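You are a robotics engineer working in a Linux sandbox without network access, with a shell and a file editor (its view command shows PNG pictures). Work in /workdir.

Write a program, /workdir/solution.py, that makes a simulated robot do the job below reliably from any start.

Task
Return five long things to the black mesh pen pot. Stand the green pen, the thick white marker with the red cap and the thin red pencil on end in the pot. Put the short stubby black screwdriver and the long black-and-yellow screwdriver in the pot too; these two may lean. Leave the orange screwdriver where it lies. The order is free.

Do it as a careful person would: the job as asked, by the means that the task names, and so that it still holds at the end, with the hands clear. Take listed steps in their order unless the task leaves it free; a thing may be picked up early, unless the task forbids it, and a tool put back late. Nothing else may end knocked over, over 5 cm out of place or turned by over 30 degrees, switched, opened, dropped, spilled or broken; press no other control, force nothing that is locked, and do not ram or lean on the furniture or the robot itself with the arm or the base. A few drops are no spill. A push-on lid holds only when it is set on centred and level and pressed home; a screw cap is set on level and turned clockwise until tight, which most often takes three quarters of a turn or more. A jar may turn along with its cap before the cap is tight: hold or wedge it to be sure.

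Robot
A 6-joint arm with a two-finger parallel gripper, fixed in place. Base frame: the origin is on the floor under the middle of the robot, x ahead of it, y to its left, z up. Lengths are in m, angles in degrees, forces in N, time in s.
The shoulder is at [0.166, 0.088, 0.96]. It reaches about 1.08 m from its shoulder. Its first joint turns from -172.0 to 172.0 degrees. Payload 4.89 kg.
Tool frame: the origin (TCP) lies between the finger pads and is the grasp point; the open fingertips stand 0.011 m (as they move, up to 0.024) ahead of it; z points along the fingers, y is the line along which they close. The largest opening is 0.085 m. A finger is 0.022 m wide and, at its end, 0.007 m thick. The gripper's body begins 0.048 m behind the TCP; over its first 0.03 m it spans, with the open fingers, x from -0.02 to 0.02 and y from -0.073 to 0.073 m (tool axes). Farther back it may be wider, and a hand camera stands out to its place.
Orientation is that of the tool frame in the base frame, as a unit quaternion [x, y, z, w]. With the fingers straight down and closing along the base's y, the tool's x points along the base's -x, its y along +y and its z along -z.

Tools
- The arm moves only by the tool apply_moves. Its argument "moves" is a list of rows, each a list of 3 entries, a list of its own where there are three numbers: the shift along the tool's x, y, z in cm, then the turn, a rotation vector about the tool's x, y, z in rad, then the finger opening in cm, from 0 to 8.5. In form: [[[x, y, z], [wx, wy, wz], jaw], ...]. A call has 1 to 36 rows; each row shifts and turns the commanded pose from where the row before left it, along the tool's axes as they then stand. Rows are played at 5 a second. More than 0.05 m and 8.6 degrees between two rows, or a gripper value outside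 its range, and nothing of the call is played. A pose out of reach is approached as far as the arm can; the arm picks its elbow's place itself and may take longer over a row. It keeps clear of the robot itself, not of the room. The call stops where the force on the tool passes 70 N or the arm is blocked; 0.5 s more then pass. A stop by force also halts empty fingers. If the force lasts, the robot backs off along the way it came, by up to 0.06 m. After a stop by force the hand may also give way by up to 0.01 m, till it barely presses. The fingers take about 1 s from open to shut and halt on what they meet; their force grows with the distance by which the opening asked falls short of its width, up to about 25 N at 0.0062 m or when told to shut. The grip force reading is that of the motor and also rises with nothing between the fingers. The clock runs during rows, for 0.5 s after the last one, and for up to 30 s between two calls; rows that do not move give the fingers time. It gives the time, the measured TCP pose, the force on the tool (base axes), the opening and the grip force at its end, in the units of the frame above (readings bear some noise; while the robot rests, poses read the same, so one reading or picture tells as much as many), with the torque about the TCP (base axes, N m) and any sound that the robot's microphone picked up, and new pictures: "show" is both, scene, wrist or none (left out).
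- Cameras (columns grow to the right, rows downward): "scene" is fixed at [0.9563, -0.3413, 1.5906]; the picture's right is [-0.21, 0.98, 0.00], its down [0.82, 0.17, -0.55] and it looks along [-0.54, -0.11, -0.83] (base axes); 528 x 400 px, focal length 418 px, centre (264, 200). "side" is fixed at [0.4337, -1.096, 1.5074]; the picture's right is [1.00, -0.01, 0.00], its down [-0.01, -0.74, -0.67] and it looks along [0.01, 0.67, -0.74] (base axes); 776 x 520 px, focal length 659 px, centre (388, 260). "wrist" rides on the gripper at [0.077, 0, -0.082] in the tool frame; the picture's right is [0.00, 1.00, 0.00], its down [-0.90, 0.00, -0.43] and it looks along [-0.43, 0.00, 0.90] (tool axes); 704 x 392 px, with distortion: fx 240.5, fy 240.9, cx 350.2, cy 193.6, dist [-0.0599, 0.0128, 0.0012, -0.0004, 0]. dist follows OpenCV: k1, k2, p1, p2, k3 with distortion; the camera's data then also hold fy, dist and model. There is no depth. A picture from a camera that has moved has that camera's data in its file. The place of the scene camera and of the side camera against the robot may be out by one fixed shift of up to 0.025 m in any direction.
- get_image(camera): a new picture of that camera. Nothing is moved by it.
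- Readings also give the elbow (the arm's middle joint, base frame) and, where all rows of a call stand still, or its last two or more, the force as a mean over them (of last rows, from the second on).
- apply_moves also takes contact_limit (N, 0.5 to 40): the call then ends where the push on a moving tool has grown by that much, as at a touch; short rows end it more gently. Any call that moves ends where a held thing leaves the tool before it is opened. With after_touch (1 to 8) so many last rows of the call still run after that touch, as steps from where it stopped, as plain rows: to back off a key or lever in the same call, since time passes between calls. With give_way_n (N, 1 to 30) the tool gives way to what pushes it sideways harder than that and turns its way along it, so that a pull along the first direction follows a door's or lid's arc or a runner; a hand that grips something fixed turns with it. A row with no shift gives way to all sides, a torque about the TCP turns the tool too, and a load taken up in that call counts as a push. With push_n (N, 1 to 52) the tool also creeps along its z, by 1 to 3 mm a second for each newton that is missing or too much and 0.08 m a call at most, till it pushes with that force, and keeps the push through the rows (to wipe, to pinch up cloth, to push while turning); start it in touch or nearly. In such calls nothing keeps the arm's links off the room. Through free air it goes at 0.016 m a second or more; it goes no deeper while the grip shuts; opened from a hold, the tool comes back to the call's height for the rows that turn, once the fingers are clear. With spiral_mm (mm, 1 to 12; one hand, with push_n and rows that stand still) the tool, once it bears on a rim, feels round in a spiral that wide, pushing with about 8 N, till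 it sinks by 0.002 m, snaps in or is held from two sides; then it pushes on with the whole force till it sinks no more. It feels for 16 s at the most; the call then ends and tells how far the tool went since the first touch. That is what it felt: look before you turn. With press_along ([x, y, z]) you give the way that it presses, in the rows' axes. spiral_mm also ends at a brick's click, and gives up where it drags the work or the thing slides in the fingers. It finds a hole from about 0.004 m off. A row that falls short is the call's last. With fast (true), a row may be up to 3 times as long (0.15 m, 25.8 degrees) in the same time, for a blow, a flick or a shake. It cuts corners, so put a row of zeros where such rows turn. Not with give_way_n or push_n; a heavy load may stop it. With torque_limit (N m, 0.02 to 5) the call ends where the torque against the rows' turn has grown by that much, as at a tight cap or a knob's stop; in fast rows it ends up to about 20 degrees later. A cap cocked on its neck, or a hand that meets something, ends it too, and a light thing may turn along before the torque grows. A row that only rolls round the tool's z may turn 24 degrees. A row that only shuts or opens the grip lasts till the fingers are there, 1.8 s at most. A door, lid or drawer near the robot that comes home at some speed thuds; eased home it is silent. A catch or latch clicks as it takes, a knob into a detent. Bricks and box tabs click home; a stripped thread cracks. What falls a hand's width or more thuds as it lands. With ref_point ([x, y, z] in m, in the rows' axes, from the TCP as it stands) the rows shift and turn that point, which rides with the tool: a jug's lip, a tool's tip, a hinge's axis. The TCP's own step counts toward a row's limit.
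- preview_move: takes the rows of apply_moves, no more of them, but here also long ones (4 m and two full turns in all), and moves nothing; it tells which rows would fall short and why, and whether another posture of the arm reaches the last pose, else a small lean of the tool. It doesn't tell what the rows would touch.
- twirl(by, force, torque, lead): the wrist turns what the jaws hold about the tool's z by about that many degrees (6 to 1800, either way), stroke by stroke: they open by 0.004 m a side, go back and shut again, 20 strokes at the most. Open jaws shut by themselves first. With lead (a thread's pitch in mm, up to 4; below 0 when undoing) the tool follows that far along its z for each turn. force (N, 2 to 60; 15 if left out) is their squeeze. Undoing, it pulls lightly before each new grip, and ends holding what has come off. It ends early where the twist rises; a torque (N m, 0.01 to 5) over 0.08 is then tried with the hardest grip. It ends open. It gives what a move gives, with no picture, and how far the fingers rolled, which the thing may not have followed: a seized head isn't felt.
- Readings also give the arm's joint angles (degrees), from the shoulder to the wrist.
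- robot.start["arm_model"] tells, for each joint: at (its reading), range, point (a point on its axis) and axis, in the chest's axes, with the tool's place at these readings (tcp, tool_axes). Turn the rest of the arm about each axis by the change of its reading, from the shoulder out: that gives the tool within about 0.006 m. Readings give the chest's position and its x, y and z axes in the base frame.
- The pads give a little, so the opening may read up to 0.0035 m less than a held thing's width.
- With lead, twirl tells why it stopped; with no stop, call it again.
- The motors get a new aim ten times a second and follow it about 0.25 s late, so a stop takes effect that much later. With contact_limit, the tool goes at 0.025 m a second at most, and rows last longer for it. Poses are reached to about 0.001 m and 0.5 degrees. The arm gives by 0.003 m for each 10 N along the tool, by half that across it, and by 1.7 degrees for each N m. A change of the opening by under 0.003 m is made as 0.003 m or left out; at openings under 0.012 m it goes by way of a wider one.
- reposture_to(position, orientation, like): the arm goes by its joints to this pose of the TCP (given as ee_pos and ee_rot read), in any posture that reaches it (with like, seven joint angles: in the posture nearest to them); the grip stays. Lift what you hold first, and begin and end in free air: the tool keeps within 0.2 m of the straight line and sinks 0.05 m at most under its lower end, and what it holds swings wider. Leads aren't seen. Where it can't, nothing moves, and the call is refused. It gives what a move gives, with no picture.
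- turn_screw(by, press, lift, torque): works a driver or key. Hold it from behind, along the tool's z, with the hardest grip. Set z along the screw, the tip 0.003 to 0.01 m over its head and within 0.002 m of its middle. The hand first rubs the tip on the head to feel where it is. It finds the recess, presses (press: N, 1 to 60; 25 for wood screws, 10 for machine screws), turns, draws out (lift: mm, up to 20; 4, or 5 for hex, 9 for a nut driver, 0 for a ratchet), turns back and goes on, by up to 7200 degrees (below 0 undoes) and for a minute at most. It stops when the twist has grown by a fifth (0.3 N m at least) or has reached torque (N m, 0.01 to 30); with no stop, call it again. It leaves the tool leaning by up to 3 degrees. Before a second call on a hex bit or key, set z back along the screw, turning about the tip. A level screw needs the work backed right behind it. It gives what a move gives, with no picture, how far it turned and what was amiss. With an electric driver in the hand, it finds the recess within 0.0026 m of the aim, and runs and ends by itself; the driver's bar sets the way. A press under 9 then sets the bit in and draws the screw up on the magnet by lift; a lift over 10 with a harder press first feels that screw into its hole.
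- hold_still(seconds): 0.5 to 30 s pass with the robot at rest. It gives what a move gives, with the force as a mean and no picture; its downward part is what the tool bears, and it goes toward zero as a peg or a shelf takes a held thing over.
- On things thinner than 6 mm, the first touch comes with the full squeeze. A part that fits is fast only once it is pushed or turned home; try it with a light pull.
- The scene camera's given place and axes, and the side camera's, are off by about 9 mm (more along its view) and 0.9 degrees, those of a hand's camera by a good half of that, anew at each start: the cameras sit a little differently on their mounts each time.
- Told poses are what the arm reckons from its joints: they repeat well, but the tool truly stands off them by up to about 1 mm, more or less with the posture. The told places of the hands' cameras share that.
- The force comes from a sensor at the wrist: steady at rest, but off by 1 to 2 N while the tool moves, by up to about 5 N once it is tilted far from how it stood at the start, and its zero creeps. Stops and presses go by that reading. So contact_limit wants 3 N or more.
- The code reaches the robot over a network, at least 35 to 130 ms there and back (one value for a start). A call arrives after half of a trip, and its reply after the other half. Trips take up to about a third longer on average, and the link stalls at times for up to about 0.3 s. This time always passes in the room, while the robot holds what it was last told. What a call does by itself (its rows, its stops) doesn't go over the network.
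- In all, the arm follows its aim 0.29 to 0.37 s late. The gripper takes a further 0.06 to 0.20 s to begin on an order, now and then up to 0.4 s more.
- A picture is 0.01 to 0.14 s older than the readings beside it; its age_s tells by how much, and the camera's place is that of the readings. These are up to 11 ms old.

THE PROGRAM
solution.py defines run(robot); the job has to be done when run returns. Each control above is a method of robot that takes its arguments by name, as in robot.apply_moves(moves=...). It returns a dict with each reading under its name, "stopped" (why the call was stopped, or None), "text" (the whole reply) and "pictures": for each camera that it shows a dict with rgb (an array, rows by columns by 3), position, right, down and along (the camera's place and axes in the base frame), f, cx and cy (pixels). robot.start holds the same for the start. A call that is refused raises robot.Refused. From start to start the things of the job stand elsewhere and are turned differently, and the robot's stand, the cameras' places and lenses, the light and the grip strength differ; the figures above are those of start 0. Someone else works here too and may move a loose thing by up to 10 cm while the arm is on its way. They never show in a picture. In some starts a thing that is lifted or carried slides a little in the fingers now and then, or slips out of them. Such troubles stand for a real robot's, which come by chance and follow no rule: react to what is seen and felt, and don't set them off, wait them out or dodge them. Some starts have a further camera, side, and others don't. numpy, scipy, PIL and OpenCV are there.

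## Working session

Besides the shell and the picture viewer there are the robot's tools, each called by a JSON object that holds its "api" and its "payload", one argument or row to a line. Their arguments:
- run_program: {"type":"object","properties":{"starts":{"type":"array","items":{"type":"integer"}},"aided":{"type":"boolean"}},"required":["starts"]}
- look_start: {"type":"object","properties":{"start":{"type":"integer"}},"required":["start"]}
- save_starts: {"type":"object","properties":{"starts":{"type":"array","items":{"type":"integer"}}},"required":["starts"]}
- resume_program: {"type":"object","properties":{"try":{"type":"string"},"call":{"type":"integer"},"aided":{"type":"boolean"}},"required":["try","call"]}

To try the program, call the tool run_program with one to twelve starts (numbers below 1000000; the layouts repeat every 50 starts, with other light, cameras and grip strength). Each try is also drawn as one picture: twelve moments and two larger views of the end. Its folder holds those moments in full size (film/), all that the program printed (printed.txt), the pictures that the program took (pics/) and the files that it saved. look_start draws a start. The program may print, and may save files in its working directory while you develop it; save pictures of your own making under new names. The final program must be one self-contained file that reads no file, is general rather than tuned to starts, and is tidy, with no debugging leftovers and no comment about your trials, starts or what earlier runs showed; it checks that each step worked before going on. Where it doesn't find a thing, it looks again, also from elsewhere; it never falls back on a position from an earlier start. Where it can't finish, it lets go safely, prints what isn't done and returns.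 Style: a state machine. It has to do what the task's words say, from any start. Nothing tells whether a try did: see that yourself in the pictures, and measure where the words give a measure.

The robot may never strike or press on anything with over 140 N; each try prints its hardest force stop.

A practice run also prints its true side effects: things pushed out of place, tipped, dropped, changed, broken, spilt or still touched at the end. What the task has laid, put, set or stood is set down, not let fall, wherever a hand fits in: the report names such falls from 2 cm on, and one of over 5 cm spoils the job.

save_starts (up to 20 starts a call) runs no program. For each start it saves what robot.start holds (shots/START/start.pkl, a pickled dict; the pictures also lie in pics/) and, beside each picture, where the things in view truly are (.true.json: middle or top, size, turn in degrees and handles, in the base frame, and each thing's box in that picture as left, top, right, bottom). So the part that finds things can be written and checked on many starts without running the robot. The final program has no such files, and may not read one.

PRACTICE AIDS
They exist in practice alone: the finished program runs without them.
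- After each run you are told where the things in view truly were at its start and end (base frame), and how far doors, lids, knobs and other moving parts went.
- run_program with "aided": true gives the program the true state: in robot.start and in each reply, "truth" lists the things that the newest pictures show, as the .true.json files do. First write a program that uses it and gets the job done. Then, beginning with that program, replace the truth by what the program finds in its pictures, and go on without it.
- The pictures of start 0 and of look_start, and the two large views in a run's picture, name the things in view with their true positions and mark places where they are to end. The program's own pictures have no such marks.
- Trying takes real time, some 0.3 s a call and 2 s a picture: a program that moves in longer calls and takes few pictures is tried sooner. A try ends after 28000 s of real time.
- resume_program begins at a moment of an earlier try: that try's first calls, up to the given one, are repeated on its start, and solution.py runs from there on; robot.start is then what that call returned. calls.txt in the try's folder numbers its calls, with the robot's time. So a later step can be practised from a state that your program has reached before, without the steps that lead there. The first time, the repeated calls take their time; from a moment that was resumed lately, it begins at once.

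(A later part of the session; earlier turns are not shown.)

View /workdir/dev/a.png

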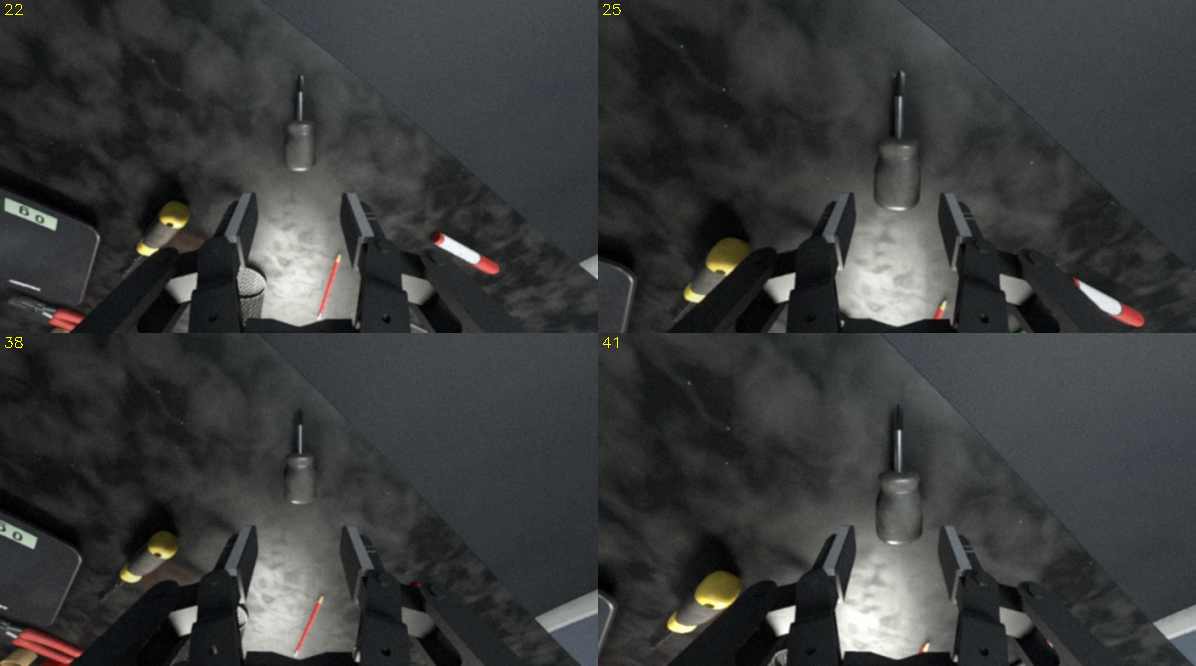

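```bash
cd /workdir; ls; ls src dev runs; wc -l src/*.py; cat src/a_head.py src/b_things.py src/b_things2.py
```

```text
dev
pics
runs
shots
solution.py
src
start0
dev:
a.png
aim.py
b.png
exp1.py
exp2.py
exp3.py
exp4.py
exp5.py
exp_common.py
kin_test.py
lib0.py
load.py
pots.py
prof.py
rim.py
sheet.py
show.py
t_bare.py
t_fixed.py
t_grips.py
t_pitch.py
t_spread.py
t_stub.py
t_stub2.py
t_stub3.py
t_stub4.py
t_survey.py
trace.py

runs:
003_start0
004_start0
005_start0
006_start0
006_start1
006_start2
006_start3
006_start4
006_start5
006_start6
006_start7
006_start8
006_start9
007_start1
008_start10
008_start27
008_start9
009_start0

src:
a_head.py
b_things.py
b_things2.py
c_view.py
c_view2.py
c_view3.py
d_arm.py
e_room.py
f_plan.py
g_eyes.py
h_job.py
   77 src/a_head.py
   94 src/b_things.py
   36 src/b_things2.py
  137 src/c_view.py
  230 src/c_view2.py
  131 src/c_view3.py
  119 src/d_arm.py
  110 src/e_room.py
  121 src/f_plan.py
   86 src/g_eyes.py
  242 src/h_job.py
 1383 total
"""Return five long things to the mesh pen pot.

Each thing is taken near one end with the hand tilted along it, swung upright,
lowered into its own part of the pot till it touches the bottom, and let go.
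All places come from the cameras: the things are modelled as bodies of
revolution with coloured bands, and the pot as two wire rings.

Lengths are in metres and angles in radians unless a name says otherwise.
"""
import itertools
import math
from dataclasses import dataclass, field

import cv2
import numpy as np
from scipy.optimize import least_squares
from scipy.spatial.transform import Rotation

MM = 0.001
DEG = math.pi / 180
UP = np.array([0.0, 0.0, 1.0])


# ---------------------------------------------------------------- geometry

def unit(v):
    v = np.asarray(v, float)
    return v / np.maximum(np.linalg.norm(v, axis=-1, keepdims=True), 1e-12)


def heading(angle):
    """Level unit vector(s) at this angle from the base's x axis."""
    angle = np.asarray(angle, float)
    return np.stack([np.cos(angle), np.sin(angle), np.zeros_like(angle)], -1)


def bearing(v):
    return math.atan2(v[1], v[0])


def turn(rotvec):
    return Rotation.from_rotvec(rotvec).as_matrix()


def turn_between(a, b):
    """Rotation vector, in the axes of a, that takes orientation a to b."""
    return Rotation.from_matrix(a.T @ b).as_rotvec()


def axes_from(z, x):
    """Orientation with this z axis and an x axis as near as can be to x."""
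    z = unit(z)
    x = unit(x - z * (x @ z))
    return np.column_stack([x, np.cross(z, x), z])


@dataclass
class Pose:
    p: np.ndarray
    R: np.ndarray

    def apply(self, points):
        return np.asarray(points) @ self.R.T + self.p

    def local(self, points):
        return (np.asarray(points) - self.p) @ self.R

    def shifted(self, shift):
        return Pose(self.p + shift, self.R)

    def towards(self, other, share):
        return Pose(self.p + share * (other.p - self.p), self.R @ turn(share * turn_between(self.R, other.R)))

    def apart(self, other):
        return np.linalg.norm(other.p - self.p), np.linalg.norm(turn_between(self.R, other.R))


# ---------------------------------------------------------------- the things

LIGHT, RED, GREEN, YELLOW, TINT, WARM = range(6)

BENCH_HEIGHT = 0.75  # nominal; measured at the start
POT_HEIGHT = 0.098
POT_RADIUS = 0.040
POT_BORE = 0.0375
POT_FLOOR = 0.003


@dataclass(frozen=True)
class Kind:
    """A long thing. Its figures are in mm and degrees; places run along its axis from its middle."""
    name: str
    outline: tuple  # (place, radius)
    bands: tuple  # (from, to, colour)
    rest: float  # height of its middle when it lies
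    pitch: float  # slope of its axis when it lies
    balance: float  # place to hold it at when it is only moved
    grips: tuple  # (end that goes into the pot first, place of the fingertips)
    slants: tuple  # slopes of the fingers as they take it, best first
    slot: tuple  # its foot in the pot: distance from the middle, and bearing as seen from the robot

    @property
    def half(self):
        return self.outline[-1][0] * MM

    def radius(self, place):
        return np.interp(np.asarray(place) / MM, *zip(*self.outline)) * MM

    def lying_axis(self, angle):
        return math.cos(self.pitch * DEG) * heading(angle) + math.sin(self.pitch * DEG) * UP

    def lying(self, spot, angle, bench):
        return Rod(self, np.array([spot[0], spot[1], bench + self.rest * MM]), self.lying_axis(angle))


STUBBY = Kind("stubby screwdriver",
              outline=((-47.5, 10), (-45, 14.5), (-39, 17), (-22, 16), (-7, 12.5), (3, 13), (6.4, 9), (6.5, 3),
                       (40, 3), (47.5, 1)),
              bands=(),
              rest=14.5, pitch=-8.5, balance=-22, grips=((-1, 24),), slants=(35, 40, 30), slot=(15, 40))
MARKER = Kind("marker",
              outline=((-67.5, 8.5), (18, 8.7), (20, 9.3), (62, 9.2), (67.5, 5)),
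              bands=((-67.5, -62, RED), (-62, 18, LIGHT), (20, 67, RED)),
              rest=9.2, pitch=0, balance=0, grips=((-1, 44),), slants=(45, 55, 65), slot=(23, -55))
PEN = Kind("pen",
           outline=((-71, 2.4), (-64.1, 2.4), (-64, 4), (-60, 5), (54, 4.8), (71, 0.8)),
           bands=((-64, -14, GREEN), (-12, 19, GREEN)),
           rest=5.0, pitch=0, balance=0, grips=((1, -42), (-1, 40)), slants=(45, 55, 65), slot=(18, -125))
PENCIL = Kind("pencil",
              outline=((-86, 3.6), (70, 3.9), (86, 0.6)),
              bands=((-64, 71, RED),),
              rest=3.8, pitch=0, balance=0, grips=((-1, 50), (1, -50)), slants=(45, 55, 65), slot=(18, 120))
DRIVER = Kind("long screwdriver",
              outline=((-107, 6), (-103, 12.5), (-95, 16.3), (-50, 16), (-23, 12.3), (-6, 13), (2.9, 9), (3, 2.6),
                       (107, 2.6)),
              bands=((-107, -92, YELLOW), (-23, 3, YELLOW)),
              rest=12.8, pitch=-3.3, balance=-45, grips=((1, -52),), slants=(45, 55, 65, 75), slot=(10, 180))
KINDS = (STUBBY, MARKER, PEN, PENCIL, DRIVER)  # shortest first, so the hand always works above the rest


@dataclass
class Rod:
    """Where a long thing is, and how well the pictures bore that out."""
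    kind: Kind
    centre: np.ndarray
    axis: np.ndarray
    score: float = 0.0

    def at(self, place):
        return self.centre + np.asarray(place)[..., None] * self.axis

    def spheres(self):
        places = np.linspace(-self.kind.half, self.kind.half, 25)
        radii = np.minimum(self.kind.radius(places), np.maximum(self.kind.half - abs(places), 2 * MM))
        return np.column_stack([self.at(places), radii])

    def moved(self, pose):
        return Rod(self.kind, pose.apply(self.centre), pose.R @ self.axis, self.score)

    def seen_from(self, pose):
        return Rod(self.kind, pose.local(self.centre), self.axis @ pose.R, self.score)

    def apart(self, other):
        """The larger of the distances between their like ends."""
        ends = np.array([-1, 1]) * self.kind.half
        return float(np.linalg.norm(self.at(ends) - other.at(ends), axis=1).max())

    def lean(self):
        return math.acos(min(abs(self.axis[2]), 1))


# ---------------------------------------------------------------- the hand

FINGER_HALF_WIDTH = 0.011
WIDE_OPEN = 0.085


def fingertip_reach(gap):
    """How far the fingertips stand ahead of the TCP; they move on an arc."""
    return math.sqrt(0.0575 ** 2 - (gap / 2 - 0.0057) ** 2) - 0.0333


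def hand_spheres(gap):
    """Fingers, gripper body and camera as rows of (x, y, z, radius) in the tool frame."""
    tip, half = fingertip_reach(gap), gap / 2
    finger = [(0.007, half + 0.004, tip - back, 0.004) for back in (0.004, 0.011, 0.018, 0.026)]
    finger += [(0.007, half + out, tip - back, 0.0065)
               for out, back in ((0.008, 0.032), (0.016, 0.041), (0.025, 0.051))]
    finger += [(0.012, half + 0.007, tip - 0.047, 0.008), (0.006, half / 2 + 0.041, -0.048, 0.012),
               (0.006, 0.058, -0.068, 0.014), (0.006, 0.05, -0.088, 0.016), (0.008, 0.02, -0.06, 0.014)]
    rows = [(sx * x, sy * y, z, r) for x, y, z, r in finger for sx in (-1, 1) for sy in (-1, 1)]
    rows += [(0, 0, -0.1, 0.042), (0, 0, -0.135, 0.045), (0.08, 0, -0.09, 0.026), (0.055, 0, -0.105, 0.02)]
    return np.array(rows)


def hand_outline(gap, tool):
    """Corner points of convex solids that hold the parts of the hand in the hand camera's sight."""
    tip, half = fingertip_reach(gap), gap / 2
    parts = [[(0.0125, half - 0.001, tip + 0.002), (0.0125, half + 0.011, tip + 0.002),
              (0.0125, half - 0.001, tip - 0.04), (0.0125, half + 0.016, tip - 0.04)],
             [(0.016, half - 0.001, tip - 0.033), (0.016, half + 0.033, tip - 0.041),
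              (0.022, half - 0.001, tip - 0.05), (0.022, 0.004, -0.075), (0.022, 0.078, -0.062)],
             [(0.03, 0, -0.062), (0.03, 0.045, -0.062), (0.03, 0, -0.075), (0.03, 0.045, -0.075)]]
    return [tool.apply([(sx * x, sy * y, z) for x, y, z in part for sx in (-1, 1)])
            for part in parts for sy in (-1, 1)]
```

```bash
cd /workdir; cat src/c_view.py src/c_view2.py
```

```text
# ---------------------------------------------------------------- pictures

FINE = 1.2  # pixels either side of an edge at which a finished fit is judged


def colour_maps(rgb):
    """Per pixel: log brightness, how red, green and yellow it is, how coloured at all, and how warm a grey."""
    image = cv2.GaussianBlur(rgb.astype(np.float32), (0, 0), 0.7)
    r, g, b = cv2.split(image)
    top = image.max(axis=2) + 15
    colours = [r - g - np.maximum(g - b, 0), g - np.maximum(r, b), np.minimum(r, g) - b - 1.5 * abs(r - g),
               0.8 * top - 12 - image.min(axis=2)]
    warmth = cv2.GaussianBlur(np.log((r + 12) / (b + 12)), (0, 0), 0.8)
    return cv2.merge([np.log(image.mean(axis=2) + 12)] + [np.maximum(c / top - 0.04, 0) for c in colours] + [warmth])


class View:
    """One picture, with its camera. For the hand camera, tool and gap say how the hand stood."""

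    def __init__(self, picture, tool=None, gap=None):
        self.told = Pose(np.array(picture["position"]),
                         np.column_stack([picture["right"], picture["down"], picture["along"]]))
        self.camera = self.told
        self.tool = tool
        self.focal = np.array([picture["f"], picture.get("fy", picture["f"])])
        self.middle = np.array([picture["cx"], picture["cy"]])
        self.dist = np.array(picture.get("dist", np.zeros(5)), float)
        self.maps = colour_maps(picture["rgb"])
        self.clear = np.zeros(self.maps.shape[:2], np.float32)
        self.clear[2:-2, 2:-2] = 1
        if tool is not None:
            self.cover(hand_outline(gap, tool))

    def mount(self, error):
        """Correct the camera's told place by a shift and a turn along its own axes."""
        self.camera = Pose(self.told.apply(error[:3]), self.told.R @ turn(error[3:6]))
        return self

    def cover(self, solids):
        """Mark what these convex solids hide."""
        for corners in solids:
            pixels = self.project(corners)
            cv2.fillConvexPoly(self.clear, cv2.convexHull(pixels[pixels[:, 0] > -900].astype(np.int32)), 0)

    def cover_rod(self, rod):
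        balls = rod.spheres()
        corners = np.array(list(itertools.product((-1, 1), repeat=3)))
        boxes = balls[:, None, :3] + (balls[:, None, 3:] + MM) * corners
        self.cover(np.concatenate([boxes[:-1], boxes[1:]], axis=1))

    def project(self, points):
        local = self.camera.local(points).astype(np.float32)
        depth = np.maximum(local[..., 2], 1e-4)
        x, y = local[..., 0] / depth, local[..., 1] / depth
        k1, k2, p1, p2, k3 = self.dist.tolist()
        r2 = np.minimum(x * x + y * y, 9)
        radial = 1 + r2 * (k1 + r2 * (k2 + r2 * k3))
        pixels = np.stack([x * radial + 2 * p1 * x * y + p2 * (r2 + 2 * x * x),
                           y * radial + 2 * p2 * x * y + p1 * (r2 + 2 * y * y)], -1)
        pixels = (pixels * self.focal + self.middle).astype(np.float32)
        pixels[r2 >= 9] = -1000
        return pixels

    def rays(self, pixels):
        """Directions, in the camera's axes, that these pixels look along."""
        matrix = np.array([[self.focal[0], 0, self.middle[0]], [0, self.focal[1], self.middle[1]], [0, 0, 1]])
        flat = cv2.undistortPointsIter(np.asarray(pixels, float).reshape(-1, 1, 2), matrix, self.dist, None, None,
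                                       (cv2.TERM_CRITERIA_COUNT, 20, 0))[:, 0]
        return np.column_stack([flat, np.ones(len(flat))])

    def on_level(self, rays, height):
        rays = rays @ self.camera.R.T
        return self.camera.p + rays * ((height - self.camera.p[2]) / np.minimum(rays[:, 2:], -0.05))

    def sample(self, points):
        """The colour maps at a two-dimensional array of points, and whether each is in sight."""
        pixels = self.project(points)
        return (cv2.remap(self.maps, pixels, None, cv2.INTER_LINEAR, borderMode=cv2.BORDER_REPLICATE),
                cv2.remap(self.clear, pixels, None, cv2.INTER_NEAREST))

    def sample_round(self, centres, axes, points):
        """The same for points given round each of many axes: along it, towards the camera and sideways."""
        side = unit(np.cross(axes, self.camera.p - centres))
        return self.sample(centres[:, None] + points @ np.stack([axes, np.cross(side, axes), side], axis=1))

    def pixel_size(self, point):
        return np.linalg.norm(point - self.camera.p, axis=-1) / self.focal[0]

    def sees(self, points):
        """The share of these points that is in sight."""
        return float(self.sample(np.atleast_2d(points)[None])[1].mean())


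def level_grid(low, high, height, cell):
    x, y = np.meshgrid(np.arange(low[0], high[0], cell), np.arange(low[1], high[1], cell))
    return np.stack([x, y, np.full_like(x, height)], -1)


def best_views(views, points, count):
    """The views that show these points best: near, from above and unhidden."""
    middle = np.mean(points, axis=0)

    def worth(view):
        steep = max(unit(view.camera.p - middle)[2], 0.3)
        return view.sees(points) ** 2 * steep / view.pixel_size(middle)

    return [view for view in sorted(views, key=worth, reverse=True)[:count] if view.sees(points) > 0.3]


def soft(x, scale):
    return x / np.sqrt(x * x + scale * scale)


def peaks(scores, count, apart):
    """Cells of the highest scores, no two within so many cells."""
    scores, found = scores.copy(), []
    for _ in range(count):
        row, column = np.unravel_index(np.argmax(scores), scores.shape)
        found.append((row, column))
        cv2.circle(scores, (int(column), int(row)), apart, -1.0, -1)
    return found


def climb(score, size, tries=160):
    """Cross-entropy search, from a spread of 1 round zero. score takes rows of offsets and a reach in pixels."""
    random = np.random.default_rng(0)
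    mean, root = np.zeros(size), np.eye(size)
    best = mean
    for reach in (3, 3, 3, 2, 2, 1.5, FINE, FINE, FINE):
        draws = mean + random.standard_normal((tries, size)) @ root.T
        draws[0], draws[1] = mean, best
        order = np.argsort(-score(draws, reach))[:tries // 8]
        best, mean = draws[order[0]], draws[order].mean(axis=0)
        root = np.linalg.cholesky(np.cov(draws[order].T) + 0.15 * root @ root.T)
    return best


# ---------------------------------------------------------------- finding the long things

EDGE_SCALE = np.array([0.2, 0.15, 0.12, 0.15], np.float32)


class Probes:
    """Where to test a picture for a thing.

    Pairs of points lie either side of its outline and of the borders of its bands. Colour on its plain parts
    counts against it. Points are given along the axis, towards the camera and sideways.
    """

    def __init__(self, kind):
        rows, plain = [], []  # rows: point, step along, step sideways, room inside, map, signed, weight

        def colour_at(place):
            return next((colour for low, high, colour in kind.bands if low <= place / MM <= high), None)

        def pair(point, step, room, colour, weight):
            rows.append((*point, *step, room, colour or LIGHT, colour is not None, weight))

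        for place in np.arange(-kind.half + 3 * MM, kind.half - MM, 4 * MM):
            r, colour = float(kind.radius(place)), colour_at(place)
            if abs(kind.radius(place + MM) - kind.radius(place - MM)) < 2 * MM:
                for side in (-1, 1):
                    pair((place, 0, side * r), (0, side), r, colour, 0.5 if kind.bands and colour is None else 1)
            if not colour and not colour_at(place - 3 * MM) and not colour_at(place + 3 * MM):
                plain.append((place, r, 0))
        for low, high, colour in kind.bands:
            for place, way in ((low * MM, -1), (high * MM, 1)):
                r = float(kind.radius(place - way * 0.5 * MM))
                for angle in (-0.6, 0, 0.6) if kind.half - abs(place) > 2 * MM else ():
                    pair((place, r * math.cos(angle), r * math.sin(angle)), (way, 0), (high - low) * MM / 2, colour, 1.5)
        for way in (-1, 1):
            end = way * kind.half
            r = float(kind.radius(end))
            for share in (-0.7, 0, 0.7) if r > 2 * MM else (0,):
                pair((end, 0, share * r), (way, 0), 4 * MM, colour_at(end - way * 2 * MM), 1)
        table = np.array(rows, float)
        self.at, self.step, self.room = table[:, :3], table[:, 3:5], table[:, 5]
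        self.map, self.signed, self.weight = table[:, 6].astype(int), table[:, 7] > 0, table[:, 8]
        self.plain = np.array(plain)

    def score(self, views, centres, axes, reach):
        """For many poses at once: from about 0 on a bare bench to about 1 on the thing itself."""
        count = len(self.at)
        index = np.arange(count)
        way = np.column_stack([self.step[:, 0], np.zeros(count), self.step[:, 1]])
        total = seen = stain = 0
        for view in views:
            step = reach * float(view.pixel_size(centres[0]))
            points = np.vstack([self.at - way * np.minimum(step, self.room)[:, None], self.at + way * step, self.plain])
            values, clear = view.sample_round(centres, axes, points)
            change = soft(values[:, index, self.map] - values[:, index + count, self.map], EDGE_SCALE[self.map])
            both = clear[:, :count] * clear[:, count:2 * count]
            total, seen = total + both * np.where(self.signed, change, abs(change)), seen + both
            stain = stain + (clear * soft(values[..., TINT], 0.15))[:, 2 * count:].mean(axis=1) / len(views)
        edges = (total + 0.1 * (seen == 0)) / np.maximum(seen, 1)
        return edges @ self.weight / self.weight.sum() - 0.6 * stain


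class PlainLikeness:
    """Tells the stubby screwdriver, which has no colour, from a bench as dark as itself.

    Its handle has to show as a rounded body with a shadow and as a warmer grey, and its shaft as a thin ridge.
    """

    def __init__(self, kind):
        s, w = (a.ravel() * MM for a in np.meshgrid(np.arange(-60, 20, 3), np.arange(-24, 25, 3)))
        places = np.linspace(-kind.half, kind.half, 96)
        places = places[kind.radius(places) > 5 * MM]
        off = np.hypot(s[:, None] - places, np.maximum(abs(w)[:, None] - kind.radius(places), 0)).min(axis=1)
        handle = off < 0.6 * MM
        light = np.where(handle, 0.4 - 0.5 * (w / kind.radius(s)) ** 2, -0.3 * np.exp(-off / (14 * MM)))
        keep = handle | (s < 0) | (abs(w) > 4 * MM)
        self.patch = np.column_stack([s, np.zeros_like(s), w])[keep]
        self.trend = np.linalg.qr(self.patch + [0, 1, 0])[0]
        self.shading, self.silhouette = unit(self.flat(light[keep])), unit(self.flat(1.0 * handle[keep]))
        self.line = np.r_[11:45:3, 55:72:4][:, None] * [MM, 0, 0]
        self.on_shaft = self.line[:, 0] < kind.half

    def flat(self, values):
        return values - values @ self.trend @ self.trend.T

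    def match(self, values, pattern, noise):
        """Correlation with a pattern, and the contrast that came with it."""
        values = self.flat(values)
        contrast = values.std(axis=1)
        return values @ pattern / np.hypot(contrast, noise) / math.sqrt(len(pattern)), contrast

    def score(self, views, centres, axes, reach):
        total = seen = 0
        for view in views:
            pixel = float(view.pixel_size(centres[0]))
            beside = np.array([0, 0, 2.5 * MM + reach * pixel])
            values, clear = view.sample_round(
                centres, axes, np.vstack([self.line - beside, self.line, self.line + beside, self.patch]))
            left, line, right, patch = np.split(values, len(self.line) * np.arange(1, 4), axis=1)
            rise = line - (left + right) / 2
            ridge = soft(np.maximum(abs(rise) - abs(left - right) / 2, 0)[..., LIGHT], 0.15)
            cues = [*self.match(patch[..., LIGHT], self.shading, 0.05),
                    *self.match(patch[..., WARM], self.silhouette, 0.008),
                    ridge[:, self.on_shaft].mean(axis=1), ridge[:, ~self.on_shaft].mean(axis=1),
                    soft(-rise[:, self.on_shaft, WARM], 0.03).mean(axis=1)]
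            broadside = 1.05 - (axes @ unit(view.camera.p - centres[0])) ** 2
            weight = clear.mean(axis=1) ** 4 * broadside ** 2 * MM / pixel
            total, seen = total + weight * np.array(cues), seen + weight
        shaded, glare, warm, glow, shaft, beyond, steely = total / (seen + 0.02)
        return ((shaded + warm + shaft + 2 * np.min([shaded, warm, shaft], axis=0)) / 5 + 0.15 * steely
                - 0.3 * beyond - np.maximum(glare - 0.4, 0) - 3 * np.maximum(glow - 0.05, 0))


PROBES = {kind: Probes(kind) for kind in KINDS}
ON_BENCH = {**PROBES, STUBBY: PlainLikeness(STUBBY)}


def fit_rod(rod, views, judge, pivot, shifts, turns, pull=0.0):
    """The pose near this one that fits the pictures best.

    The rod may shift along the given vectors, and turn about its pivot by the given rotation vectors; their
    lengths are the doubts. pull is what it costs to stray that far.
    """
    def poses(offsets):
        axes = unit(rod.axis + np.cross(offsets[:, len(shifts):] @ turns, rod.axis))
        return rod.at(pivot) + offsets[:, :len(shifts)] @ shifts - pivot * axes, axes

    def score(offsets, reach):
        return judge.score(views, *poses(offsets), reach) - pull * (offsets ** 2).sum(axis=1)

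    centres, axes = poses(climb(score, len(shifts) + len(turns))[None])
    return Rod(rod.kind, centres[0], axes[0], float(judge.score(views, centres, axes, FINE)[0]))


def fit_lying(rod, views):
    views = best_views(views, rod.spheres()[:, :3], 4)
    if not views:
        return Rod(rod.kind, rod.centre, rod.axis)
    along, across = heading(bearing(rod.axis) + np.array([0, math.pi / 2]))
    return fit_rod(rod, views, ON_BENCH[rod.kind], 0, [8 * MM * along, 4 * MM * across], [5 * DEG * UP])


def fit_held(held, view, slide):
    """How the thing sits between the pads, in the tool frame: it can slide along them and swivel."""
    rod, closing = held.moved(view.tool), view.tool.R[:, 1]
    pivot = (np.array([0, 0, 0.018]) - held.centre) @ held.axis
    shifts = [slide * rod.axis, 2 * MM * np.cross(closing, rod.axis), 0.7 * MM * closing]
    turns = [slide * 10 * closing, DEG * np.cross(closing, rod.axis)]
    return fit_rod(rod, [view], PROBES[held.kind], pivot, shifts, turns, 0.01).seen_from(view.tool)


def fit_potted(rod, views, pot):
    """How a thing stands in the pot; it may have rolled round the rim or slipped at its foot."""
    kind, up = rod.kind, np.sign(rod.axis[2])
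    random = np.random.default_rng(0)
    play = POT_BORE - kind.radius(-up * (kind.half - 8 * MM))
    feet = play * np.sqrt(random.random((3000, 1))) * heading(random.random(3000) * math.tau)
    at_rim = (POT_BORE - kind.radius(up * (POT_HEIGHT - kind.half))) * heading(random.random(3000) * math.tau)
    axes = unit(at_rim + (POT_HEIGHT - POT_FLOOR) * UP - feet)
    axes[:200] = UP
    centres = pot + feet + POT_FLOOR * UP + kind.half * axes
    scores = PROBES[kind].score(views, centres, up * axes, 3)
    guesses = [rod] + [Rod(kind, centres[i], up * axes[i]) for i in np.argsort(-scores)[:2] if kind.bands]
    shifts, turns = np.diag([3 * MM, 3 * MM, MM]), 3 * DEG * np.eye(2, 3)
    return max((fit_rod(guess, views, PROBES[kind], 0, shifts, turns, 0.005) for guess in guesses),
               key=lambda fit: fit.score)


def guesses_by_colour(kind, views, bench):
    """Poses that put one of the thing's coloured bands on a patch of that colour."""
    height = bench + kind.rest * MM
    bands = [band for band in kind.bands if band[2] != LIGHT and band[1] - band[0] > 10]
    places = [(low + high) * MM / 2 for low, high, _ in bands] + [(bands[0][0] + bands[-1][1]) * MM / 2]
    guesses = []
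    for view in views:
        patches = ((view.maps[..., bands[0][2]] > 0.13) & (view.clear > 0)).astype(np.uint8)
        count, labels, stats, _ = cv2.connectedComponentsWithStats(cv2.dilate(patches, np.ones((3, 3), np.uint8)))
        for label in range(1, count):
            if stats[label, cv2.CC_STAT_AREA] < 30:
                continue
            points = view.on_level(view.rays(np.argwhere((labels == label) & (patches > 0))[:, ::-1]), height)
            middle = points.mean(axis=0)
            if len(points) < 8 or np.linalg.norm(middle - view.camera.p) > 3 * (view.camera.p[2] - height):
                continue
            sizes, ways = np.linalg.eigh(np.cov(points[:, :2].T))
            if (2.5 * MM) ** 2 < sizes[1] < (0.6 * kind.half) ** 2 and sizes[0] < (14 * MM) ** 2:
                angles = bearing(ways[:, 1]) + np.arange(0, 360, 180 if sizes[1] > 9 * sizes[0] else 6) * DEG
                guesses.append(best_turn(kind, [view], [middle], places, angles))
    return guesses


def guesses_by_warmth(kind, views, bench, around, radius):
    """Poses that put the thing's handle on a patch of warmer grey than its surroundings."""
    cell = 3 * MM
    grid = level_grid(around - radius, around + radius, bench + kind.rest * MM, cell)
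    total = weights = 0
    for view in views:
        maps, clear = view.sample(grid)
        clear = cv2.erode(clear, np.ones((3, 3))) * (maps[..., TINT] < 0.12)
        usual, share = (cv2.GaussianBlur(layer, (0, 0), 25 * MM / cell) for layer in (maps[..., WARM] * clear, clear))
        weight = clear * unit(view.camera.p - grid)[..., 2] ** 4
        total, weights = total + weight * soft(maps[..., WARM] - usual / (share + 1e-3), 0.03), weights + weight
    warmth = cv2.GaussianBlur(total / (weights + 0.2), (0, 0), 8 * MM / cell)
    nudges = level_grid((-4 * MM,) * 2, (5 * MM,) * 2, 0, 4 * MM).reshape(-1, 3)
    spots = [(grid[at], best_views(views, grid[at][None], 2)) for at in peaks(warmth, int(50 * radius), 9)]
    return [best_turn(kind, near, spot + nudges, [kind.balance * MM], np.arange(0, 360, 8) * DEG)
            for spot, near in spots if near]


def best_turn(kind, views, spots, places, angles):
    """The best of the lying poses that have one of these places of the thing over one of these spots."""
    centres = np.array([spot - place * heading(angles) for spot in spots for place in places]).reshape(-1, 3)
    axes = np.tile(kind.lying_axis(angles), (len(spots) * len(places), 1))
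    scores = ON_BENCH[kind].score(views, centres, axes, 3)
    best = int(np.argmax(scores))
    return Rod(kind, centres[best], axes[best], float(scores[best]))


def find_lying(kind, views, bench, around, radius):
    """The likeliest poses of a thing on the bench within this radius, best first."""
    if kind.bands:
        guesses = guesses_by_colour(kind, views, bench)
    else:
        guesses = guesses_by_warmth(kind, views, bench, around, radius)
    chosen = []
    for guess in sorted(guesses, key=lambda rod: -rod.score):
        if np.linalg.norm((guess.centre - around)[:2]) < radius and all(guess.apart(rod) > 0.012 for rod in chosen):
            chosen.append(guess)
    return sorted((fit_lying(guess, views) for guess in chosen[:6]), key=lambda rod: -rod.score)
```

```bash
cd /workdir; cat src/c_view3.py src/d_arm.py src/e_room.py
```

```text
# ---------------------------------------------------------------- finding the pot

POT_RINGS = (POT_HEIGHT - 1.5 * MM, 4 * MM)
RING_RADIUS = 0.0388
RING_ANGLES = np.arange(0, 360, 7.5) * DEG


def pot_score(views, places, reach):
    """For many places at once: how plainly the pictures show the pot's two wire rings there."""
    out = np.tile(heading(RING_ANGLES), (2, 1))
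    rings = RING_RADIUS * out + np.repeat(POT_RINGS, len(RING_ANGLES))[:, None] * UP
    weight = np.repeat([1.0, 0.5], len(RING_ANGLES))
    total = seen = 0
    for view in views:
        sight = unit(view.camera.p - places[0] - rings)
        across = unit(np.cross(np.cross(UP, out), sight))
        step = max(1.4 * reach * float(view.pixel_size(places[0] + POT_HEIGHT * UP)), 2.5 * MM)
        values, clear = view.sample(places[:, None] + np.vstack([rings - step * across, rings, rings + step * across]))
        before, on, after = np.split(values[..., LIGHT], 3, axis=1)
        clear = np.min(np.split(clear, 3, axis=1), axis=0)
        total, seen = total + clear * soft(on - (before + after) / 2, 0.25), seen + clear
    return (total / np.maximum(seen, 1)) @ weight / weight.sum()


def fit_pot(place, views):
    """The place near this one that fits the pictures best, and its score."""
    views = best_views(views, place + RING_RADIUS * heading(RING_ANGLES) + POT_HEIGHT * UP, 4)
    if not views:
        return place, 0.0
    shifts = 5 * MM * np.eye(2, 3)
    best = place + climb(lambda offsets, reach: pot_score(views, place + offsets @ shifts, reach), 2) @ shifts
    return best, float(pot_score(views, best[None], FINE)[0])


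class EdgeMap:
    """How sharp an edge of each direction the pictures show at each cell of a level plane."""
    CELL = 2 * MM
    WAYS = 12

    def __init__(self, views, around, radius, height):
        self.grid = level_grid(around - radius, around + radius, height, self.CELL)
        total = np.zeros((self.WAYS,) + self.grid.shape[:2], np.float32)
        self.seen = np.zeros(self.grid.shape[:2], np.float32)
        for view in views:
            maps, clear = view.sample(self.grid)
            weight = (cv2.erode(clear, np.ones((3, 3))) * unit(view.camera.p - self.grid)[..., 2] ** 4)
            weight = weight.astype(np.float32)
            dx, dy = (cv2.Sobel(maps[..., LIGHT].copy(), -1, *order) / 4 for order in ((1, 0), (0, 1)))
            for way in range(self.WAYS):
                c, s = heading(way * math.pi / self.WAYS)[:2].tolist()
                total[way] += weight * (soft(abs(c * dx + s * dy), 0.16) - soft(abs(c * dy - s * dx), 0.16))
            self.seen += weight
        self.edges = np.array([cv2.GaussianBlur(layer, (0, 0), 0.7) for layer in total / (self.seen + 0.3)])

    def ring(self, radius):
        """Mean edge strength along a circle round every cell."""
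        cells = np.round(radius * heading(RING_ANGLES)[:, :2] / self.CELL).astype(int)
        ways = np.round(RING_ANGLES / math.pi * self.WAYS).astype(int) % self.WAYS
        pad = int(cells.max())
        edges = np.pad(self.edges, ((0, 0), (pad, pad), (pad, pad)))
        rows, columns = self.seen.shape
        return sum(edges[way, y:y + rows, x:x + columns] for (x, y), way in zip(cells + pad, ways)) / len(ways)


def find_pot(views, bench, around, radius):
    """The place within this radius at which the pictures best show the pot's rings, and its score."""
    maps = [EdgeMap(views, around, radius + POT_RADIUS, bench + height) for height in POT_RINGS]
    scores = sum(edges.ring(size) for edges in maps for size in (POT_BORE - MM, POT_RADIUS + MM))
    guesses = [maps[0].grid[cell] - POT_RINGS[0] * UP for cell in peaks(scores, 3 + int(10 * radius), 6)]
    return max((fit_pot(guess, views) for guess in guesses), key=lambda fit: fit[1])


# ---------------------------------------------------------------- calibration

def bench_matches(views, bench, search):
    """Pairs of rays, from two views each, that look at the same bit of the bench's mottled top."""
    cell, half = 1.25 * MM, 18
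    spots = np.array([view.on_level(np.array([[0, -0.3, 1]]), bench)[0] for view in views])
    grid = level_grid(spots.min(axis=0) - 0.25, spots.max(axis=0) + 0.25, bench, cell)
    margin = half + int(search / cell)
    plans = []
    for view in views:
        maps, clear = view.sample(grid)
        light = maps[..., LIGHT].copy()
        clear *= unit(view.camera.p - grid)[..., 2] > 0.62
        plans.append((soft(cv2.GaussianBlur(light, (0, 0), 1.3) - cv2.GaussianBlur(light, (0, 0), 7), 0.15),
                      cv2.erode(clear, np.ones((2 * half + 9,) * 2), borderValue=0)))
    matches = []
    for (i, (a, clear_a)), (j, (b, clear_b)) in itertools.combinations(enumerate(plans), 2):
        pairs = []
        for row, column in np.argwhere((clear_a * clear_b)[margin:-margin:half, margin:-margin:half]) * half + margin:
            fit = cv2.matchTemplate(b[row - margin:row + margin + 1, column - margin:column + margin + 1],
                                    a[row - half:row + half + 1, column - half:column + half + 1], cv2.TM_CCOEFF_NORMED)
            _, top, _, (x, y) = cv2.minMaxLoc(fit)
            if top < 0.65 or not (0 < x < fit.shape[1] - 1 and 0 < y < fit.shape[0] - 1):
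                continue
            slope = np.array([fit[y, x + 1] - fit[y, x - 1], fit[y + 1, x] - fit[y - 1, x]]) / 2
            skew = (fit[y + 1, x + 1] + fit[y - 1, x - 1] - fit[y + 1, x - 1] - fit[y - 1, x + 1]) / 4
            bend = np.array([[fit[y, x + 1] + fit[y, x - 1] - 2 * top, skew],
                             [skew, fit[y + 1, x] + fit[y - 1, x] - 2 * top]])
            if np.linalg.eigvalsh(bend)[1] < -0.015:
                shift = np.array([x, y]) - (margin - half) - np.linalg.solve(bend, slope)
                pairs.append([grid[row, column], grid[row, column] + np.append(shift * cell, 0)])
        if pairs:
            pairs = np.array(pairs)
            matches.append((i, j, views[i].rays(views[i].project(pairs[:, 0])),
                            views[j].rays(views[j].project(pairs[:, 1]))))
    return matches


def calibrate(views, bench):
    """The hand camera's mounting error and the bench's height that make the views agree."""
    guess = np.append(np.zeros(6), bench)
    doubt = np.array([6 * MM] * 3 + [0.7 * DEG] * 3 + [0.03])

    def misfit(x, matches):
        for view in views:
            view.mount(x[:6])
        gaps = [views[i].on_level(a, x[6]) - views[j].on_level(b, x[6]) for i, j, a, b in matches]
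        return np.concatenate([gap[:, :2].ravel() / MM for gap in gaps] + [(x - guess) / doubt])

    x = guess
    for search, scales in ((0.025, (4, 1.5)), (0.006, (1, 0.5))):
        misfit(x, [])
        matches = bench_matches(views, x[6], search)
        for scale in scales:
            x = least_squares(misfit, x, args=(matches,), loss="cauchy", f_scale=scale, x_scale=doubt).x
    misfit(x, [])
    return x[:6], float(x[6])


# ---------------------------------------------------------------- the arm

class Kinematics:
    """Closed-form model of the six-joint arm, elbow up and wrist unflipped."""

    def __init__(self, start):
        model = start["arm_model"]
        chest = np.array(start["chest position"])
        point = np.array(model["point"]) + chest
        axis = np.array(model["axis"])
        side = axis[1]

        def across(v, direction):
            return np.linalg.norm(v - direction * (v @ direction))

        self.base = point[0]
        self.shoulder_offset = (point[1] - point[0]) @ side
        self.wrist_offset = (point[5] - point[0]) @ side
        self.upper_arm = across(point[3] - point[1], side)
        self.forearm = across(point[4] - point[3], side)
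        self.wrist = across(point[6] - point[5], axis[6])
        self.hand = (np.array(model["tcp"]) + chest - point[5]) @ axis[6]
        self.limits = np.delete(np.array(model["range"]), 2, axis=0) * DEG

    def joints(self, pose):
        """Joint angles for a pose, or None if it is out of reach or near a limit."""
        z = pose.R[:, 2]
        centre = pose.p - self.hand * z - self.base
        radius = math.hypot(centre[0], centre[1])
        if radius < self.wrist_offset + 0.1:
            return None
        q1 = bearing(centre) - math.asin(self.wrist_offset / radius)
        out, side = heading(q1), heading(q1 + math.pi / 2)
        link = unit(np.cross(z, side))
        target = centre - self.wrist * link
        r, h = target @ out, target[2]
        bend = (r * r + h * h - self.upper_arm ** 2 - self.forearm ** 2) / (2 * self.upper_arm * self.forearm)
        if abs(bend) > 0.985 or abs(z @ side) > 0.94:
            return None
        q3 = math.acos(bend)
        q2 = math.atan2(r, h) - math.atan2(self.forearm * math.sin(q3), self.upper_arm + self.forearm * bend)
        q = np.array([q1, q2, q3, q2 + q3 - math.atan2(-link[2], link @ out), math.acos(z @ side),
                      math.atan2(link @ pose.R[:, 1], -link @ pose.R[:, 0])])
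        inside = np.all(q > self.limits[:, 0] + DEG) and np.all(q < self.limits[:, 1] - DEG)
        return q if inside else None

    def forward(self, q):
        """The tool's pose, and the arm's links as rows of (x, y, z, radius)."""
        out, side = heading(q[0]), heading(q[0] + math.pi / 2)
        elbow = self.base + self.upper_arm * (math.sin(q[1]) * out + math.cos(q[1]) * UP)
        wrist = elbow + self.forearm * (math.sin(q[1] + q[2]) * out + math.cos(q[1] + q[2]) * UP)
        pitch = q[1] + q[2] - q[3]
        link = math.cos(pitch) * out - math.sin(pitch) * UP
        z = math.cos(q[4]) * side + math.sin(q[4]) * np.cross(side, link)
        x = -math.cos(q[5]) * link - math.sin(q[5]) * np.cross(z, link)
        knuckle = wrist + self.wrist_offset * side
        centre = knuckle + self.wrist * link
        balls = [elbow + self.shoulder_offset * side, elbow, (elbow + wrist) / 2, 0.25 * elbow + 0.75 * wrist,
                 wrist - 0.02 * side, wrist + 0.06 * side, knuckle - 0.02 * link, knuckle + 0.05 * link,
                 centre - 0.02 * z, centre + 0.03 * z, centre + 0.07 * z]
        radii = [0.075, 0.075, 0.05, 0.05] + [0.058] * 5 + [0.048] * 2
        return Pose(centre + self.hand * z, axes_from(z, x)), np.column_stack([balls, radii])


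class Trouble(Exception):
    """A step didn't go as planned."""


class Arm:
    """Plays paths of tool poses on the robot and keeps its latest readings."""

    def __init__(self, robot):
        self.robot = robot
        self.kin = Kinematics(robot.start)
        self.opening = WIDE_OPEN
        self.held = None  # what is in the fingers, in the tool frame
        self.read(robot.start)

    def read(self, reply):
        self.pose = Pose(np.array(reply["ee_pos"]), Rotation.from_quat(reply["ee_rot"]).as_matrix())
        self.gap = reply["finger_gap"]
        self.q = np.delete(np.array(reply["joint angles"]), 2) * DEG

    def load(self):
        """Spheres of the hand and of what it holds, in the tool frame."""
        if self.held is None:
            return hand_spheres(self.opening)
        return np.vstack([hand_spheres(self.gap), self.held.spheres()])

    def follow(self, path, touch=None):
        """One row for each pose of the path. With touch, in N, it ends at a push that hard and returns True."""
        options = {"contact_limit": touch} if touch else {}
        for first in range(0, len(path), 36):
            rows, last = [], self.pose
            for pose in path[first:first + 36]:
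                rows.append([(last.local(pose.p) * 100).tolist(), turn_between(last.R, pose.R).tolist(),
                             self.opening * 100])
                last = pose
            reply = self.robot.apply_moves(moves=rows, **options)
            self.read(reply)
            if touch and "as much as was asked" in (reply["stopped"] or ""):
                return True
            if reply["stopped"]:
                raise Trouble(reply["stopped"])
            distance, angle = self.pose.apart(last)
            if distance > 0.012 or angle > 5 * DEG:
                raise Trouble("the arm fell short of where it was sent")
        return False

    def straight(self, goal, step=0.025, touch=None):
        distance, angle = self.pose.apart(goal)
        count = max(1, math.ceil(distance / step), math.ceil(angle / (200 * step * DEG)))
        return self.follow([self.pose.towards(goal, (i + 1) / count) for i in range(count)], touch)

    def set_opening(self, opening):
        self.opening = min(opening, WIDE_OPEN)
        self.read(self.robot.apply_moves(moves=[[[0, 0, 0], [0, 0, 0], self.opening * 100]]))


# ---------------------------------------------------------------- the room

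CLUTTER_HEIGHT = 0.04  # what else lies about near the job is no taller
RAISED = 0.11
STRAY = 0.1  # someone else may have moved a thing this far
STAND_MIDDLE, STAND_HALF, STAND_DROP = np.array([0.025, 0.0]), np.array([0.155, 0.18]), 0.163


def place_spheres(spheres, pose):
    return np.column_stack([pose.apply(spheres[:, :3]), spheres[:, 3]])


def gap_between(a, b):
    """Least distance between two sets of spheres."""
    return float((np.linalg.norm(a[:, None, :3] - b[None, :, :3], axis=2) - a[:, None, 3] - b[None, :, 3]).min())


class Room:
    """What is known to stand where, and how clear of it a pose keeps."""

    def __init__(self, kin):
        self.kin = kin
        self.bench = BENCH_HEIGHT
        self.pot = None  # middle of its underside
        self.lying = {}
        self.potted = {}
        self.last_seen = {}

    def note_lying(self, rod):
        self.lying[rod.kind] = self.last_seen[rod.kind] = rod

    def note_pot(self, place):
        for rod in self.potted.values():
            rod.centre = rod.centre + place - self.pot
        self.pot = place

    def pot_gap(self, spheres, hollow=False):
        if self.pot is None:
            return 1.0
        local = spheres[:, :3] - self.pot
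        radius = np.hypot(local[:, 0], local[:, 1])
        sideways = np.maximum(radius - POT_RADIUS, POT_BORE - radius if hollow else 0)
        return float((np.hypot(np.maximum(sideways, 0), np.maximum(local[:, 2] - POT_HEIGHT, 0)) - spheres[:, 3]).min())

    def things_gap(self, spheres, skip=None):
        rods = [rod for kind, rod in {**self.lying, **self.potted}.items() if kind is not skip]
        return min([gap_between(spheres, rod.spheres()) for rod in rods], default=1.0)

    def stand_gap(self, spheres):
        beside = np.linalg.norm(np.maximum(abs(spheres[:, :2] - STAND_MIDDLE) - STAND_HALF, 0), axis=1)
        plate = np.hypot(beside, np.maximum(spheres[:, 2] - (self.kin.base[2] - STAND_DROP), 0))
        local = spheres[:, :3] - self.kin.base
        column = np.hypot(np.hypot(local[:, 0], local[:, 1]), np.maximum(local[:, 2], 0)) - 0.08
        return float((np.minimum(plate, column) - spheres[:, 3]).min())

    def arm_fits(self, pose):
        q = self.kin.joints(pose)
        if q is None:
            return False
        links = self.kin.forward(q)[1]
        return bool((links[:, 2] - links[:, 3]).min() > self.bench + CLUTTER_HEIGHT and self.stand_gap(links) > 0.025
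                    and min(self.pot_gap(links), self.things_gap(links)) > 0.015)

    def hand_gap(self, pose, opening, skip=None, hollow=False):
        hand = place_spheres(hand_spheres(opening), pose)
        return min(self.pot_gap(hand, hollow), self.things_gap(hand, skip))

    def pot_top(self):
        return max([self.bench + POT_HEIGHT] + [rod.spheres()[:, 2].max() for rod in self.potted.values()])

    def headroom(self, spheres):
        """How far these spheres are above where anything could be in their way."""
        near = True if self.pot is None else (np.linalg.norm(spheres[:, :2] - self.pot[:2], axis=1) - spheres[:, 3]
                                              < POT_RADIUS + STRAY)
        floor = np.where(near, self.pot_top() + 0.02, self.bench + CLUTTER_HEIGHT + 0.02)
        return float((spheres[:, 2] - spheres[:, 3] - floor).min())

    def above(self, pose, load):
        """The pose straight above this one from which the hand can swing away."""
        return pose.shifted(max(RAISED, -self.headroom(place_spheres(load, pose))) * UP)

    def swing(self, start, goal, load):
        """A path through joint space between two postures, arched over whatever is in the way.

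        load holds the spheres of the hand and of what it carries. The path comes in rows of a playable size.
        """
        count = max(2, int(abs(goal - start).max() / (3 * DEG)) + 2)
        line = np.linspace(start, goal, count)
        rise = np.array([0, -1, 0, -1, 0, 0])
        need = np.zeros(count)
        for i, q in enumerate(line):
            for need[i] in np.arange(0, 40, 1.0) * DEG:
                pose, links = self.kin.forward(q + need[i] * rise)
                spheres = np.vstack([links, place_spheres(load, pose)])
                if self.headroom(spheres) >= 0 and self.stand_gap(spheres) > 0.02:
                    break
        steps = abs(np.arange(count)[:, None] - np.arange(count))
        arch = np.maximum((need - 0.7 * DEG * steps).max(axis=1), 0)
        corners = np.vstack([start, line + arch[:, None] * rise, goal])
        path, last = [], self.kin.forward(start)[0]
        for a, b in zip(corners, corners[1:]):
            for q in np.linspace(a, b, int(abs(b - a).max() / (0.4 * DEG)) + 2)[1:]:
                pose = self.kin.forward(q)[0]
                distance, angle = last.apart(pose)
                if distance > 0.03 or angle > 6.5 * DEG:
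                    path.append(pose)
                    last = pose
        return path + [self.kin.forward(goal)[0]]
```

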